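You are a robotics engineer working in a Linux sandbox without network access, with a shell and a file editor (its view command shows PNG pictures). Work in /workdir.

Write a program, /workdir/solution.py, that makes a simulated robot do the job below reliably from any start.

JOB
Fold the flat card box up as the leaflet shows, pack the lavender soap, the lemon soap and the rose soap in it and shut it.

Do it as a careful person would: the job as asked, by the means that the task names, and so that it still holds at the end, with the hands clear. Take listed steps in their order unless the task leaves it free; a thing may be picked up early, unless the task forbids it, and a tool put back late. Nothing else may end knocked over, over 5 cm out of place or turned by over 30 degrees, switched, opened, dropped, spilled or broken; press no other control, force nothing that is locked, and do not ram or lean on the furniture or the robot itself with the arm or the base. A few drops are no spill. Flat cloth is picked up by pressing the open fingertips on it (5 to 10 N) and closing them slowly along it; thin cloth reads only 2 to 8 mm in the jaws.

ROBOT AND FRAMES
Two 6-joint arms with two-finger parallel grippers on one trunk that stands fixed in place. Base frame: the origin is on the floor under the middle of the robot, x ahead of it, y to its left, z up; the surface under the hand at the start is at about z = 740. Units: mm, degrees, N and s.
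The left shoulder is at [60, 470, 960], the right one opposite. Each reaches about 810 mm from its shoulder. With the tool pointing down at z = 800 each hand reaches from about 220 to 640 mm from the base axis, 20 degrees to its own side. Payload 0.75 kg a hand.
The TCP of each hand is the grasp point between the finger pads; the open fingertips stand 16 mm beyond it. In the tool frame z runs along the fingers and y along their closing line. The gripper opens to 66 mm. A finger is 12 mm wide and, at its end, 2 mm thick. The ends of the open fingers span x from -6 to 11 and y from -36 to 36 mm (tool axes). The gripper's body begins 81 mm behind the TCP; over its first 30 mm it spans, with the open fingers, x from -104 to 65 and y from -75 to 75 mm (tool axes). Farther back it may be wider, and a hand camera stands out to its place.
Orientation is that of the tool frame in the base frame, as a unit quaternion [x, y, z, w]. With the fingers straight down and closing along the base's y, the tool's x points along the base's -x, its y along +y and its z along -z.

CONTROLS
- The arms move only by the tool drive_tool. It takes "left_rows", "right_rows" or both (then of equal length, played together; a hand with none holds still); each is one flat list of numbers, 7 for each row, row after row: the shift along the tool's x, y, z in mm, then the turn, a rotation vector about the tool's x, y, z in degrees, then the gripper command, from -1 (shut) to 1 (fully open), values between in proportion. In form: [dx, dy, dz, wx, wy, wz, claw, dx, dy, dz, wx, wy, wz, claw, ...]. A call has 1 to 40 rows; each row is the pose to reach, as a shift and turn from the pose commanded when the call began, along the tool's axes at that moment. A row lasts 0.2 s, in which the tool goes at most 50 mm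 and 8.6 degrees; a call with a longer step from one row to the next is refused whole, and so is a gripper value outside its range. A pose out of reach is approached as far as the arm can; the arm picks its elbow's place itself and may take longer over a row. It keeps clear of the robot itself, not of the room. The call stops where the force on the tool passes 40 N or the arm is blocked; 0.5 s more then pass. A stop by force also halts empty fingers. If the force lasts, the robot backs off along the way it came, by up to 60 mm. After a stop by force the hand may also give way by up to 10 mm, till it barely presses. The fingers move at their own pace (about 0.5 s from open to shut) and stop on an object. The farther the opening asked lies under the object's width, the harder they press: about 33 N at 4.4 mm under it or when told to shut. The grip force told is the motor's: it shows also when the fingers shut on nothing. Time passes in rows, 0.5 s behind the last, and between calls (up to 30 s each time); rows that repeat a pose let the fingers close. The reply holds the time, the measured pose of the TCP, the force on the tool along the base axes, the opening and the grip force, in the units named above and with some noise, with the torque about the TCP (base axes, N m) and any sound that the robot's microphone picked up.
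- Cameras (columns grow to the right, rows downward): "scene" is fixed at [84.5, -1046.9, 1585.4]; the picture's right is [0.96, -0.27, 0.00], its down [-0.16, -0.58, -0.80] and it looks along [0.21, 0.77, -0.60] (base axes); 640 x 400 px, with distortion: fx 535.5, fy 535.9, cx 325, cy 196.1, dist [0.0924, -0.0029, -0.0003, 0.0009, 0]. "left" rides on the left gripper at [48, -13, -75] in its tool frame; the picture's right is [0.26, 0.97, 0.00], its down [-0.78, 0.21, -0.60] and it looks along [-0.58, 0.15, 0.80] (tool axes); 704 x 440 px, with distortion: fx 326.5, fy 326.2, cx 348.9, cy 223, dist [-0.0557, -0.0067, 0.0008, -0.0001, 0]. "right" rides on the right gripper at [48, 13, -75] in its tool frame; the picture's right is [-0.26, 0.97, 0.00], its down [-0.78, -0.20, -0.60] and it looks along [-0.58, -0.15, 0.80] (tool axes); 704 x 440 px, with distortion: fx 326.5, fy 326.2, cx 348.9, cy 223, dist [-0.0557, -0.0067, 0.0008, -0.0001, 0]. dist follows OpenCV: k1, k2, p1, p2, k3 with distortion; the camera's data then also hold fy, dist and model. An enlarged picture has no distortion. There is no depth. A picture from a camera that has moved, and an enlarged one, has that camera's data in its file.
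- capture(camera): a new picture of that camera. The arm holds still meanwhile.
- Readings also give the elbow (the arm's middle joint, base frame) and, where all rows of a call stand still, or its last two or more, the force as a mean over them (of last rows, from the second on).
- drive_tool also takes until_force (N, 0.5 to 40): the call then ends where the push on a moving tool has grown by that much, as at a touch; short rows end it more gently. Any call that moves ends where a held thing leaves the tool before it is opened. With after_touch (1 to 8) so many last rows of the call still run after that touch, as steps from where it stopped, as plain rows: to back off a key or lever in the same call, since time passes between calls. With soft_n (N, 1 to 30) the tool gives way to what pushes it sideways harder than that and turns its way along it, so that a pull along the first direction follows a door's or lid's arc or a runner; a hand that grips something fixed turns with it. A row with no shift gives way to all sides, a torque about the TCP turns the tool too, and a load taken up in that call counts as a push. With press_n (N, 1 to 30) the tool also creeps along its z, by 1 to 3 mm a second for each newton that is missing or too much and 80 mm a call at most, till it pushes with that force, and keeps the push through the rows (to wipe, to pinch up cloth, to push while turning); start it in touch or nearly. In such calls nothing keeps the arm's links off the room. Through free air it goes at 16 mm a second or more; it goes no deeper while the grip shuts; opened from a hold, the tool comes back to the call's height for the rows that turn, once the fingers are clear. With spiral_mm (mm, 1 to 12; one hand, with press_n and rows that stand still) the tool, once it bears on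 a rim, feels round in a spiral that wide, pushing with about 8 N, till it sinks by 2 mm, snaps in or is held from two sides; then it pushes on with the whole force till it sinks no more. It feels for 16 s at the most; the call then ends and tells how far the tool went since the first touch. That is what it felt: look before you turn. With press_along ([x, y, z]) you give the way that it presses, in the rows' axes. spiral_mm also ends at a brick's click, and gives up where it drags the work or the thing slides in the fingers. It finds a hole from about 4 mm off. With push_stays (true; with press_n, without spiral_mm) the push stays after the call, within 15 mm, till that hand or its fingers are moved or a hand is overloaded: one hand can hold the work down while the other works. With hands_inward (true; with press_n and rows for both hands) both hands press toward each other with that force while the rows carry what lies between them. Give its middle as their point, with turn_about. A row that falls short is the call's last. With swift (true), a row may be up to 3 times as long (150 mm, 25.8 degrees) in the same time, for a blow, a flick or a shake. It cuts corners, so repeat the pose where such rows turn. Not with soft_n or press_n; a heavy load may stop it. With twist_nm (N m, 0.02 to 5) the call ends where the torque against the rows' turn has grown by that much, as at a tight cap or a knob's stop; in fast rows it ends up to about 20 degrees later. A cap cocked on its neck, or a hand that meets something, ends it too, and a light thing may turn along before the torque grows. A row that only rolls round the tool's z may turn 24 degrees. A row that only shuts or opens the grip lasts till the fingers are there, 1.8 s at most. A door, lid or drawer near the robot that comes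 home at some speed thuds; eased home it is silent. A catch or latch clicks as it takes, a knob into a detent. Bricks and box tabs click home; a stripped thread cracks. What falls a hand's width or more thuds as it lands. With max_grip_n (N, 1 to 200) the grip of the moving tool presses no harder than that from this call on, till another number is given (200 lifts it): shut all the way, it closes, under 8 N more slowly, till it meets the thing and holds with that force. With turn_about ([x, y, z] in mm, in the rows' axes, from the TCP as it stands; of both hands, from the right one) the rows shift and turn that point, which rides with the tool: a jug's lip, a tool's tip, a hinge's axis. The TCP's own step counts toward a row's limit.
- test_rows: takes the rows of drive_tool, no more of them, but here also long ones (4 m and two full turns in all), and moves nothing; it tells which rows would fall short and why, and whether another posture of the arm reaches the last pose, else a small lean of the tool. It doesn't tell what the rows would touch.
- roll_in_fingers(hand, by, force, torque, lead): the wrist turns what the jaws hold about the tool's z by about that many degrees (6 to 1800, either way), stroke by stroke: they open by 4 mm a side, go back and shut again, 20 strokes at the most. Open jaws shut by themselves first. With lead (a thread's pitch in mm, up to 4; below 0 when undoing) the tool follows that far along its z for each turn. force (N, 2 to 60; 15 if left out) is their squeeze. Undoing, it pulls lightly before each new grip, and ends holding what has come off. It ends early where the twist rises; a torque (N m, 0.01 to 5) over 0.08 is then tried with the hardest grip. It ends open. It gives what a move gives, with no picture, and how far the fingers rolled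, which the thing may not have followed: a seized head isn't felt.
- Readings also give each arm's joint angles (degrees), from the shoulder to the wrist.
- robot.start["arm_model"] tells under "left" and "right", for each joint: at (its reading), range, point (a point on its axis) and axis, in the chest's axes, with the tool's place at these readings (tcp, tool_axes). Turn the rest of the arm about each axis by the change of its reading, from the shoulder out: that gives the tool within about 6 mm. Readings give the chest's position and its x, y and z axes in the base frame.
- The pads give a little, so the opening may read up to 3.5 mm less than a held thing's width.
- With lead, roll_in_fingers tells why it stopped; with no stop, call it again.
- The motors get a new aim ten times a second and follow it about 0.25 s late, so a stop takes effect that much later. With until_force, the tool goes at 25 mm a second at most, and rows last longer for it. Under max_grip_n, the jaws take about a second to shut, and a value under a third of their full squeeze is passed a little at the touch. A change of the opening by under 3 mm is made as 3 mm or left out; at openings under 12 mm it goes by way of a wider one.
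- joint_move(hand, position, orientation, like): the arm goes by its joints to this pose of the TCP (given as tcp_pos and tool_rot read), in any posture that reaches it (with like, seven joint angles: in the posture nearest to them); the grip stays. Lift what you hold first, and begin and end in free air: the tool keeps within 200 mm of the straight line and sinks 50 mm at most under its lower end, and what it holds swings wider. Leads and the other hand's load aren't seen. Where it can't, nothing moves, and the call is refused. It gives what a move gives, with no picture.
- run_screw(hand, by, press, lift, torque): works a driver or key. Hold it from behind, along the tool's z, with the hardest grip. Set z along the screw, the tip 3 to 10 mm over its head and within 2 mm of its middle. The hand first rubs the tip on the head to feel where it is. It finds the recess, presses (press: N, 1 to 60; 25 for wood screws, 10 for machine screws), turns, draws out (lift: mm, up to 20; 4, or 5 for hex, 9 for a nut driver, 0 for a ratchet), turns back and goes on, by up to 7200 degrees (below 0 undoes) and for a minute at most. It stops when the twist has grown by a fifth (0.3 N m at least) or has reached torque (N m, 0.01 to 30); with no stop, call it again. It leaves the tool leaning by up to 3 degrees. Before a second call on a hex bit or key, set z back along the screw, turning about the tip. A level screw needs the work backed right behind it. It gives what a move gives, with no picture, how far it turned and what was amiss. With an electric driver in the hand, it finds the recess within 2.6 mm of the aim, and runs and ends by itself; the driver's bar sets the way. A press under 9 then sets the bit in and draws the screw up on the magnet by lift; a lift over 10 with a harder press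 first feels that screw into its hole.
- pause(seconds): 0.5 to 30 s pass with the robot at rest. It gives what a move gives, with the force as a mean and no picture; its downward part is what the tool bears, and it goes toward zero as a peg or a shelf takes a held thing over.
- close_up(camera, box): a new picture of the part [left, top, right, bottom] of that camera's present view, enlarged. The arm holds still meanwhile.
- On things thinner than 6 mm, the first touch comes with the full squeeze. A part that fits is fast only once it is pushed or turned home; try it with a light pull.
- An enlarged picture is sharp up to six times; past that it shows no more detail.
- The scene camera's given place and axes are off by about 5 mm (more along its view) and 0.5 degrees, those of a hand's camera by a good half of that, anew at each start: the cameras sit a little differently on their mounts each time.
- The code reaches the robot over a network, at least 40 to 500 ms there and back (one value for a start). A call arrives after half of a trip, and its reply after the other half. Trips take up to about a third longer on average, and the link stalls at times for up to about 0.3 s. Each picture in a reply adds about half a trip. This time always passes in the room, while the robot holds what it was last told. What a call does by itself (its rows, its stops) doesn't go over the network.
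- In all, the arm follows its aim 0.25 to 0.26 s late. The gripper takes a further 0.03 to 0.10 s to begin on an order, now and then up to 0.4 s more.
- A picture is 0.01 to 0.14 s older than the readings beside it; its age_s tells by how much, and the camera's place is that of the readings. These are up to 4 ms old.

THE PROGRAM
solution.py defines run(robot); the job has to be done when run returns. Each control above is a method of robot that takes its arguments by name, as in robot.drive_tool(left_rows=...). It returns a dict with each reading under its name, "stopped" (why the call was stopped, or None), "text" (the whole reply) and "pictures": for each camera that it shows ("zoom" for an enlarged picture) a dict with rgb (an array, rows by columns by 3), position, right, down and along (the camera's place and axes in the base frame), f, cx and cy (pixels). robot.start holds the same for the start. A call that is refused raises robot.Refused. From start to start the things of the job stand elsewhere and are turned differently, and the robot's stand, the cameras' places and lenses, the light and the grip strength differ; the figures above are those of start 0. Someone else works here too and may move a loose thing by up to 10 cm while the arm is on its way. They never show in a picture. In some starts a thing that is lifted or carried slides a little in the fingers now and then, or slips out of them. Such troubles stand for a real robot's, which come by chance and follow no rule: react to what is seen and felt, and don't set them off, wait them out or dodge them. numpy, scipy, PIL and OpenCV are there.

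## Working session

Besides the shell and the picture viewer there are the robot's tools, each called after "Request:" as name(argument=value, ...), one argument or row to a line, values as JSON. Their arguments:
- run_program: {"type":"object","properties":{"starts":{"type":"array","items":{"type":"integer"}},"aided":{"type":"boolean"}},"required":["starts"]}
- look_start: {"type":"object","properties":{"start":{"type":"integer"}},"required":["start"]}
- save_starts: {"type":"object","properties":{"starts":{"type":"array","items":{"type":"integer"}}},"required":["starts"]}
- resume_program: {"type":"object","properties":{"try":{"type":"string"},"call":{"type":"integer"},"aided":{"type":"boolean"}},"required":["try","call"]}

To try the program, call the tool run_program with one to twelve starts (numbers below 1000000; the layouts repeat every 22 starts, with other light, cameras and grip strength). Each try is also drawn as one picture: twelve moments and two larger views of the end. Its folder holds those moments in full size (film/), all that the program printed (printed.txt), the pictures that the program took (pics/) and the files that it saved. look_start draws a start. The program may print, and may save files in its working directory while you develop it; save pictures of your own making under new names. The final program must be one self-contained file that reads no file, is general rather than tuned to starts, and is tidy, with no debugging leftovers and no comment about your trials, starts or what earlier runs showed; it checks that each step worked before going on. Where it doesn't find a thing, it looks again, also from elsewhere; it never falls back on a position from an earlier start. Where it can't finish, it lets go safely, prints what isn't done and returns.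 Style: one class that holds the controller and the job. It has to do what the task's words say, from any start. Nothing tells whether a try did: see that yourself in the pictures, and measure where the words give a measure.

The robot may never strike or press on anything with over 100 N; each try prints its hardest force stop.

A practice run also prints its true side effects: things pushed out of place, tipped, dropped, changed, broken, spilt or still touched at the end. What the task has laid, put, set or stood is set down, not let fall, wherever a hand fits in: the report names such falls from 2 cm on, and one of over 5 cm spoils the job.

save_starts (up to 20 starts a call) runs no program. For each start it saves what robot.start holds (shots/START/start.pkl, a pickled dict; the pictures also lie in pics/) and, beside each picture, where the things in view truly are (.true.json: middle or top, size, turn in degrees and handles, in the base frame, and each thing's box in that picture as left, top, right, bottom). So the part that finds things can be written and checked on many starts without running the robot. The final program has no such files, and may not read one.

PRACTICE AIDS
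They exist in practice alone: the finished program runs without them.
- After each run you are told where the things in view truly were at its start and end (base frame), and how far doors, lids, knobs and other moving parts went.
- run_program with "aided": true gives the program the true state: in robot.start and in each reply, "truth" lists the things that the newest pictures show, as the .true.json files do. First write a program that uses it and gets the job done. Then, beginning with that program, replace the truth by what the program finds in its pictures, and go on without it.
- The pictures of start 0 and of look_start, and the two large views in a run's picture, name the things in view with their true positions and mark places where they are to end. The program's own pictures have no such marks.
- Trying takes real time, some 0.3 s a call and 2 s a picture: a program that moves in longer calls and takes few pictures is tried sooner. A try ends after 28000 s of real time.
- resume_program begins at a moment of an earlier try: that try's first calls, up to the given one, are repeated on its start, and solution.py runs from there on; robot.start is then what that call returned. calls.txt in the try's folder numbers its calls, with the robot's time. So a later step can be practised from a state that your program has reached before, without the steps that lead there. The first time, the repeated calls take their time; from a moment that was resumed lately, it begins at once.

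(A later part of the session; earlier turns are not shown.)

View /workdir/v/s.png

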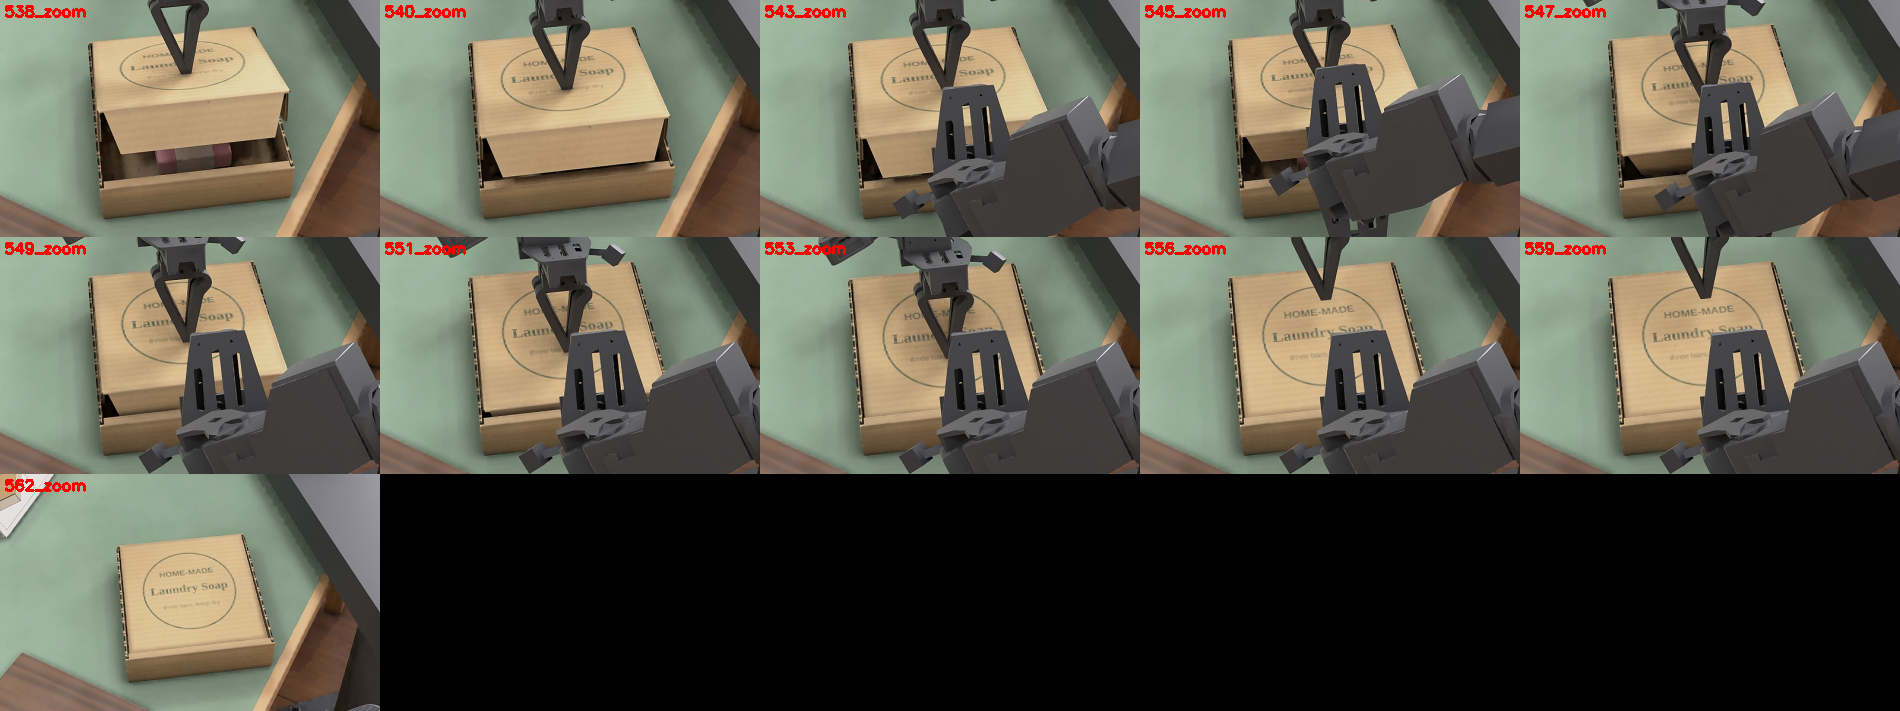

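```bash
cd /workdir
ls runs/050_start1 runs/048_start1; cat runs/050_start1/printed.txt | cut -c1-230; cat runs/050_start1/*.py 2>/dev/null | head -40; echo; cat runs/048_start1/printed.txt | cut -c1-200; cat runs/047_start1/printed.txt | cut -c1-250; cat runs/046_start1/printed.txt | cut -c1-250
```

```text
runs/048_start1:
calls.txt
film
film.png
log.pkl
pics
printed.txt
roll.pkl
solution.py

runs/050_start1:
calls.txt
film
film.png
log.pkl
pics
printed.txt
roll.pkl
solution.py
plan 10.0 left hold [ 30. -60.   3.] tilt 3 q [  57.9   58.7   51.1  -10.5   58.6 -138.3] [38.8 35.8 98.1  4.4 46.8 39. ]
    [200, 0] err [ 0.1 -0.4 -0.6] ex 0.0 F 12 gap 30.3 [89.8, 69.6, 108.5, 89.6, None, 90.1, 90.5]
    [200, 0] err [-1.2  0.7 -1.5] ex 0.0 F 3 gap 30.3 [89.8, 69.7, 108.4, 89.6, None, 90.1, 90.5]
    [200, 0] err [-1.6 -1.6 -1.9] ex 0.0 F 5 gap 8.1 [90.0, 71.0, 109.2, 89.6, None, 90.1, 90.5]
    [20, 0] err [-1.5 -1.5 -2. ] ex 0.0 F 11 gap 8.5 [89.9, 71.2, 108.9, 89.6, None, 90.1, 90.5]
    [14, 0] err [-1.6 -1.5 -1.9] ex 0.0 F 10 gap 8.5 [89.9, 71.4, 108.8, 89.6, None, 90.1, 90.5]
    [10, 0] err [-1.6 -1.5 -1.9] ex 0.0 F 9 gap 8.9 [89.9, 71.5, 108.7, 89.6, None, 90.1, 90.5]
    [10, 8] err [-1.3 -1.6 -2.4] ex 0.0 F 11 gap 8.9 [89.8, 75.5, 104.8, 89.6, None, 90.1, 90.5]
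  ! 658.2 None {'heard': 'click, click'}
    [10, 14] err [-1.8 -1.7 -3.3] ex 0.0 F 15 gap 8.9 [89.6, 80.3, 100.1, 89.6, None, 90.1, 90.5]
    [10, 18] err [-2.8 -1.6 -6.5] ex 0.0 F 18 gap 9.2 [89.6, 80.4, 100.1, 89.6, None, 90.1, 90.5]
    [7, 10] err [-3.7 -1.4 -7.7] ex 0.0 F 11 gap 8.9 [89.6, 80.4, 100.1, 89.6, None, 90.1, 90.5]
    [7, 0] err [-3.8 -1.2 -7.5] ex 0.0 F 8 gap 8.9 [89.6, 80.4, 100.1, 89.6, None, 90.1, 90.5]
    [200, 0] err [-3.4  0.9 -7.4] ex 0.0 F 4 gap 20.0 [89.5, 80.2, 98.9, 89.6, None, 90.1, 90.5]
    [200, 0] err [-1.2 -0.6 -2. ] ex 0.0 F 5 gap 20.0 [89.5, 80.2, 98.8, 89.6, None, 90.1, 90.5]

  truth  [388.0, -124.0, 741.0] 159.0 0 {'wt': 80, 'lbe': 89, 'iw': 99, 'fw': 90, 'ls': 90, 'lfe': 90, 'rbe': 86, 'rs': 90}
   model [ 384.6 -119.8  742.5  -20.8] {'s+': 90, 's-': 90, 'fe+': 90, 'fe-': 90, 'be+': 89, 'be-': 86, 'fwl': 90, 'wtp': 70, 'iwl': 109} t 670.5
checkpoint roll call 258 t 670.5
end t 670.5 real 105
import sys; sys.path.insert(0,'/workdir')
from feas import *
def do(j,o,mv,look=True):
    p=j.arrange(Step(o,mv)); descr(j,p); 
    if DBG: p=p._replace(keys=[k._replace(speed=k.speed and k.speed+i*.01) for i,k in enumerate(p.keys)])
    j.perform(p,look=look); print(); return p
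DBG=1
def seat(self):
    out=[]; hinge=self.crease('front wall')
    for sway,flip in product((0,-15,15,-30,30),(90,-90)):
        o=hinge@rx(sway)@pointing(180,0,flip)
        def key(z,gap,f=0,sq=200,speed=20.): return Key(tip_at(apply(hinge,[-3.5,0,z]),o),gap,-f*UP,speed,{'sq':sq,'f':f},None,sq)
        out.append(([key(80,30),key(12,30,speed=60),key(12,0),key(12,0,0,20),key(12,0,0,14),key(12,0,0,10),key(12,0,8,10),key(11,0,14,10),key(10,0,18,10),key(10,0,10,7),key(10,0,0,7),key(10,20),key(80,20,speed=60)],FLOOR_SPOTS))
    return out
def job(j):
    verbose(FRONT+EARS[:2]+['side+','side-'])
    do(j,seat(j),FRONT+EARS[:2],False); j.truth(); j.adopt(); j.check('roll')
def run(robot): session(robot,job,'048_start1/roll')

plan 10.0 left hold [ 30. -60.   3.] tilt 3 q [  59.7   55.8   55.5  -15.4   53.9 -133.6] [38.8 35.8 98.1  4.4 46.8 39. ]
    [40, 2, 0] err [-0.9  0.7 -2. ] ex 0.0 F 2 gap 45.9 [39.5, 2.2, 0.0, 86.7, 89.0, 89.1, 90.7]
    [40, 2, 0] err [ 6.  11.8  4.1] ex 0.0 F 18 gap 45.1 [37.9, 2.2, 0.0, 86.7, 89.0, 89.1, 90.7]
    [70, 8, 6] err [ 0.5 -4.7  5.5] ex 0.0 F 12 gap 45.9 [75.2, 5.1, 2.1, 88.5, 89.0, 88.9, 90.7]
    [90, 10, 8] err [-2.  -3.5 -0.9] ex 0.0 F 15 gap 45.5 [90.5, 13.0, 8.8, 90.1, 90.0, 88.9, 90.7]
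    [90, 40, 12] err [-1.5 -0.5 -2.3] ex -0.7 F 17 gap 45.1 [90.8, 47.9, 10.3, 95.4, 95.7, 88.7, 90.5]
    [87, 70, 13] err [-1.5 -1.2 -3.8] ex -2.0 F 9 gap 45.9 [90.6, 81.4, 9.5, 93.0, 93.3, 88.7, 90.5]
    [85, 94, 14] err [-1.4  0.5 -0.4] ex -2.0 F 14 gap 46.2 [88.6, 97.9, 13.3, 89.5, 89.5, 90.0, 90.5]
    [88, 92, 22] err [3.3 2.9 2.1] ex -1.8 F 14 gap 42.9 [89.2, 98.0, 15.4, 89.6, 89.6, 90.1, 90.5]
    [88, 90, 45] err [-3.  -2.3 -3.3] ex -1.9 F 7 gap 40.3 [89.7, 98.0, 39.7, 89.6, 89.6, 90.1, 90.5]
    [90, 90, 90] err [-7.3 -1.9 -9. ] ex -1.9 F 9 gap 37.7 [89.7, 97.5, 53.8, 89.6, 89.6, 90.1, 90.5]
    [90, 90, 90] err [-6.9 -2.5  0.3] ex -1.9 F 21 gap 37.0 [89.4, 97.1, 53.8, 89.6, 89.6, 90.1, 90.5]
    [90, 90, 90] err [-6.4 -3.9 -1.6] ex -1.9 F 5 gap 37.7 [88.4, 96.5, 53.5, 89.5, 89.5, 90.1, 90.5]
    [90, 90, 90] err [-6.3 -8.7 -1.6] ex -1.9 F 12 gap 23.3 [88.7, 89.6, 72.4, 89.5, 89.6, 90.1, 90.5]
    [90, 90, 90] err [-4.9 -1.7 -1.9] ex -1.9 F 12 gap 8.5 [90.0, 70.5, 109.6, 89.6, 89.6, 90.1, 90.5]
    [90, 90, 90] err [-1.7  1.6 -0.9] ex -1.9 F 6 gap 20.4 [89.8, 69.6, 108.8, 89.6, 89.6, 90.1, 90.5]
    [90, 90, 90] err [-0.6 -0.3 -2.8] ex -1.9 F 6 gap 20.4 [89.8, 69.6, 108.7, 89.6, 89.6, 90.1, 90.5]

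  truth  [388.0, -125.0, 741.0] 159.0 0 {'wt': 70, 'lbe': 89, 'iw': 109, 'fw': 90, 'ls': 90, 'rfe': 90, 'lfe': 90, 'rbe': 86, 'rs': 90}
   model [ 384.6 -119.8  742.5  -20.8] {'s+': 89, 's-': 91, 'fe+': 87, 'fe-': 89, 'be+': 89, 'be-': 86, 'fwl': 40, 'wtp': 2} t 636.7
checkpoint roll call 230 t 636.7
end t 636.7 real 141
plan 10.0 left hold [-60. -34.   3.] tilt 15 q [  49.3   44.    81.7    6.7   51.6 -155.5] [ 45.   34.7 102.4  21.6  45.6  61. ]
[0.4, 0.3, 0.0]
[0.3, 0.7, 0.8]
 5:0/0/11 10:-2/-0/10 10:-2/-1/6 10:-2/-2/14 10:0/-1/13 10:1/-1/14 10:1/-1/16 10:-0/-1/16
  truth  [387.0, -124.0, 741.0] 159.0 0 {'rs': 91, 'rbe': 86, 'wt': 2, 'rfe': 89, 'lbe': 89, 'fw': 40, 'ls': 89, 'lfe': 87}
   model [ 384.6 -119.8  742.5  -20.8] {'s+': 89, 's-': 91, 'fe+': 87, 'fe-': 89, 'be+': 89, 'be-': 86, 'fwl': 52} t 579.4
checkpoint front call 191 t 579.4
plan 10.0 left hold [ 30. -60.   3.] tilt 3 q [  59.9   55.1   54.3  -15.2   55.8 -133.9] [38.8 35.8 98.1  4.4 46.8 39. ]
    [90, 40, 12] err [-1.6 -1.  -3.8] ex -1.2 F 16 gap 45.1 [90.8, 51.9, 10.3, 96.3, 96.6, 88.7, 90.5]
    [87, 70, 13] err [-1.8 -0.8 -5.1] ex -2.0 F 10 gap 45.9 [90.6, 85.3, 9.4, 93.3, 93.1, 88.8, 90.5]
    [85, 94, 14] err [-1.8  0.2 -1. ] ex -2.0 F 15 gap 46.2 [89.8, 98.3, 14.1, 91.3, 89.6, 90.3, 90.5]
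    [85, 94, 14] err [-1.7  0.1 -1.2] ex -2.0 F 15 gap 46.6 [90.0, 98.5, 14.1, 90.1, 89.6, 90.3, 90.5]
    [88, 92, 22] err [2.9 1.4 1.4] ex -1.8 F 14 gap 38.5 [90.6, 98.5, 14.6, 90.1, 90.1, 90.4, 90.6]
    [88, 90, 45] err [0.9 0.9 0.1] ex -1.9 F 8 gap 35.9 [90.5, 98.6, 38.8, 90.0, 90.0, 90.4, 90.6]
    [90, 90, 84] err [-1.4 -6.3  5.1] ex -1.9 F 13 gap 20.4 [88.7, 95.6, 63.8, 89.6, 89.6, 90.4, 90.6]
    [90, 90, 90] err [-1.1 -0.2  5.2] ex -1.9 F 24 gap 19.6 [89.3, 91.1, 69.3, 89.6, 89.6, 90.4, 90.6]
    [90, 90, 90] err [ 0.4  1.5 -1.6] ex -1.9 F 6 gap 30.0 [52.2, 57.7, 41.7, 87.7, 89.0, 90.4, 90.6]

  truth  [388.0, -124.0, 741.0] 159.0 0 {'iw': 42, 'lbe': 89, 'wt': 58, 'fw': 52, 'ls': 90, 'rfe': 89, 'lfe': 88, 'rbe': 86, 'rs': 91}
   model [ 384.6 -119.8  742.5  -20.8] {'s+': 89, 's-': 91, 'fe+': 87, 'fe-': 89, 'be+': 89, 'be-': 86, 'fwl': 40, 'wtp': 2} t 624.6
checkpoint roll call 216 t 624.6
end t 624.6 real 272
plan 10.0 right hold [-58.   0.   3.] tilt 38 q [ 32.8  37.4  95.1   7.8  49.  -17.4] [ 59.9  48.7  82.2  53.3  26.3 -97.8]
 13:1/0/16 13:-2/-1/14 34:-1/-2/15 54:-2/-2/12 78:7/0/10 104:-1/-0/9 130:-4/-2/7 156:9/4/18 156:4/6/20
  truth  [339.0, -128.0, 741.0] 135.0 0 {'ls': 92, 'lfe': -35, 'lbe': -36}
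   model [ 336.2 -127.   742.5  -45. ] {'s+': 90} t 189.0
carry right [355. -80.] -32.9696297576216
plan 10.0 left hold [19. 64.  3.] tilt 19 q [ 62.   38.9  92.1  -4.2  43.8 -57.8] [44.2 53.9 63.8 21.7 61.6 28.3]
 13:5/3/15 13:0/3/18 34:-14/-2/8 54:0/-2/9 78:0/-2/7 104:1/-1/7 130:-0/-2/13 156:6/3/32 156:-1/3/17
  truth  [358.0, -82.0, 741.0] 147.0 0 {'rfe': -38, 'ls': 91, 'lfe': -35, 'rs': 93, 'lbe': -35, 'rbe': -38}
   model [356.4 -79.3 742.5 -33. ] {'s+': 92, 's-': 90, 'fe+': -35, 'be+': -36} t 274.8
checkpoint sides call 103 t 274.8
carry left [ 370. -100.] -44.9952878147085
plan 10.0 right hold [-30.  -0.   3.] tilt 12 q [  39.6   60.1   43.7   10.    80.6 -113.1] [  64.7   63.1   43.7   -8.5   63.6 -151. ]

  truth  [374.0, -102.0, 741.0] 135.0 0 {'rs': 92, 'lfe': 87, 'ls': 90, 'rfe': -38, 'rbe': -38, 'lbe': -35}
   model [ 371.4 -100.1  742.5  -44.7] {'s+': 91, 's-': 93, 'fe+': 90, 'fe-': -38, 'be+': -35, 'be-': -38} t 338.3
plan 10.0 left hold [ -0. -60.   3.] tilt 36 q [54.8 60.8 41.9  0.4 79.5 -5.2] [ 62.3  29.1 125.9 -95.3  24.3 164.6]

  truth  [375.0, -101.0, 741.0] 135.0 0 {'rfe': 89, 'rs': 92, 'rbe': -38, 'ls': 90, 'lbe': -35, 'lfe': 87}
   model [374.6 -99.6 742.5 -44.7] {'s+': 90, 's-': 92, 'fe+': 87, 'fe-': 90, 'be+': -35, 'be-': -38} t 395.0
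plan 10.0 right hold [-30.  30.   3.] tilt 12 q [ 41.6  26.5 108.2   0.1  45.2 102.1] [ 59.7  58.9  52.3  -2.2  57.  137.6]

  truth  [375.0, -101.0, 741.0] 135.0 0 {'lbe': 89, 'rs': 92, 'rfe': 89, 'ls': 89, 'lfe': 87, 'rbe': -38}
   model [ 373.2 -100.   742.5  -44.9] {'s+': 90, 's-': 92, 'fe+': 87, 'fe-': 89, 'be+': 90, 'be-': -38} t 444.8
carry left [ 385. -120.] -20.902542315316488
plan 5.0 right hold [-0. 30.  3.] tilt 24 q [  55.7   21.1  119.7  -15.4   34.8 -106.2] [56.1 63.  46.6 12.1 49.2 68.8]

  truth  [387.0, -123.0, 741.0] 159.0 0 {'rbe': 86, 'rfe': 89, 'lfe': 87, 'rs': 91, 'ls': 89, 'lbe': 89}
   model [ 384.6 -119.8  742.5  -20.8] {'s+': 89, 's-': 92, 'fe+': 87, 'fe-': 89, 'be+': 89, 'be-': 90} t 510.1
checkpoint ears call 165 t 510.1
plan 10.0 left hold [-60. -34.   3.] tilt 15 q [  49.3   44.    81.7    6.7   51.6 -155.5] [ 45.   34.7 102.4  21.6  45.6  61. ]
 5:0/0/9 5:0/0/9 10:-2/-0/9 10:-12/-2/6 10:-3/-2/12 10:-5/-2/13 10:-4/-2/14 10:-4/-2/16 10:-4/-2/15
  truth  [388.0, -124.0, 741.0] 159.0 0 {'rs': 91, 'rbe': 86, 'iw': -1, 'rfe': 89, 'wt': -1, 'lbe': 89, 'fw': 2, 'ls': 89, 'lfe': 86}
   model [ 386.7 -121.8  742.5  -20.7] {'s+': 89, 's-': 91, 'fe+': 87, 'fe-': 89, 'be+': 89, 'be-': 86, 'fwl': 52} t 585.8
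checkpoint front call 194 t 585.8
Traceback (most recent call last):
  File "/workdir/devj.py", line 38, in session
    try: f(j)
         ~^^^
  File "solution.py", line 15, in job
    do(j,j.roll_options(),FRONT+EARS[:2],False); j.truth(); j.adopt(); j.check('roll')
    ~~^^^^^^^^^^^^^^^^^^^^^^^^^^^^^^^^^^^^^^^^^
  File "solution.py", line 4, in do
    p=j.arrange(Step(o,mv)); descr(j,p); j.perform(p,look=look); print(); return p
  File "/workdir/sol.py", line 1100, in arrange
    raise Trouble('there is no place for the box where the hands can work on it')
sol.Trouble: there is no place for the box where the hands can work on it

end t 585.8 real 1111
```

```bash
cd /workdir; wc -l src/*.py; cat build.sh ed.py
```

```text
  221 src/1_geo.py
  300 src/2_ctl.py
  240 src/3_vis.py
  204 src/4_plan.py
  143 src/5_fold.py
   84 src/6_move.py
  169 src/7_pack.py
   33 src/8_shut.py
 1394 total
#!/bin/bash
cd /workdir; cat src/*.py > sol.py; python3 -c "import sol"
def sub(f,*pairs):
    s=open(f).read()
    for a,b in zip(pairs[::2],pairs[1::2]):
        assert s.count(a)==1,(f,a,s.count(a)); s=s.replace(a,b)
    open(f,'w').write(s)
```

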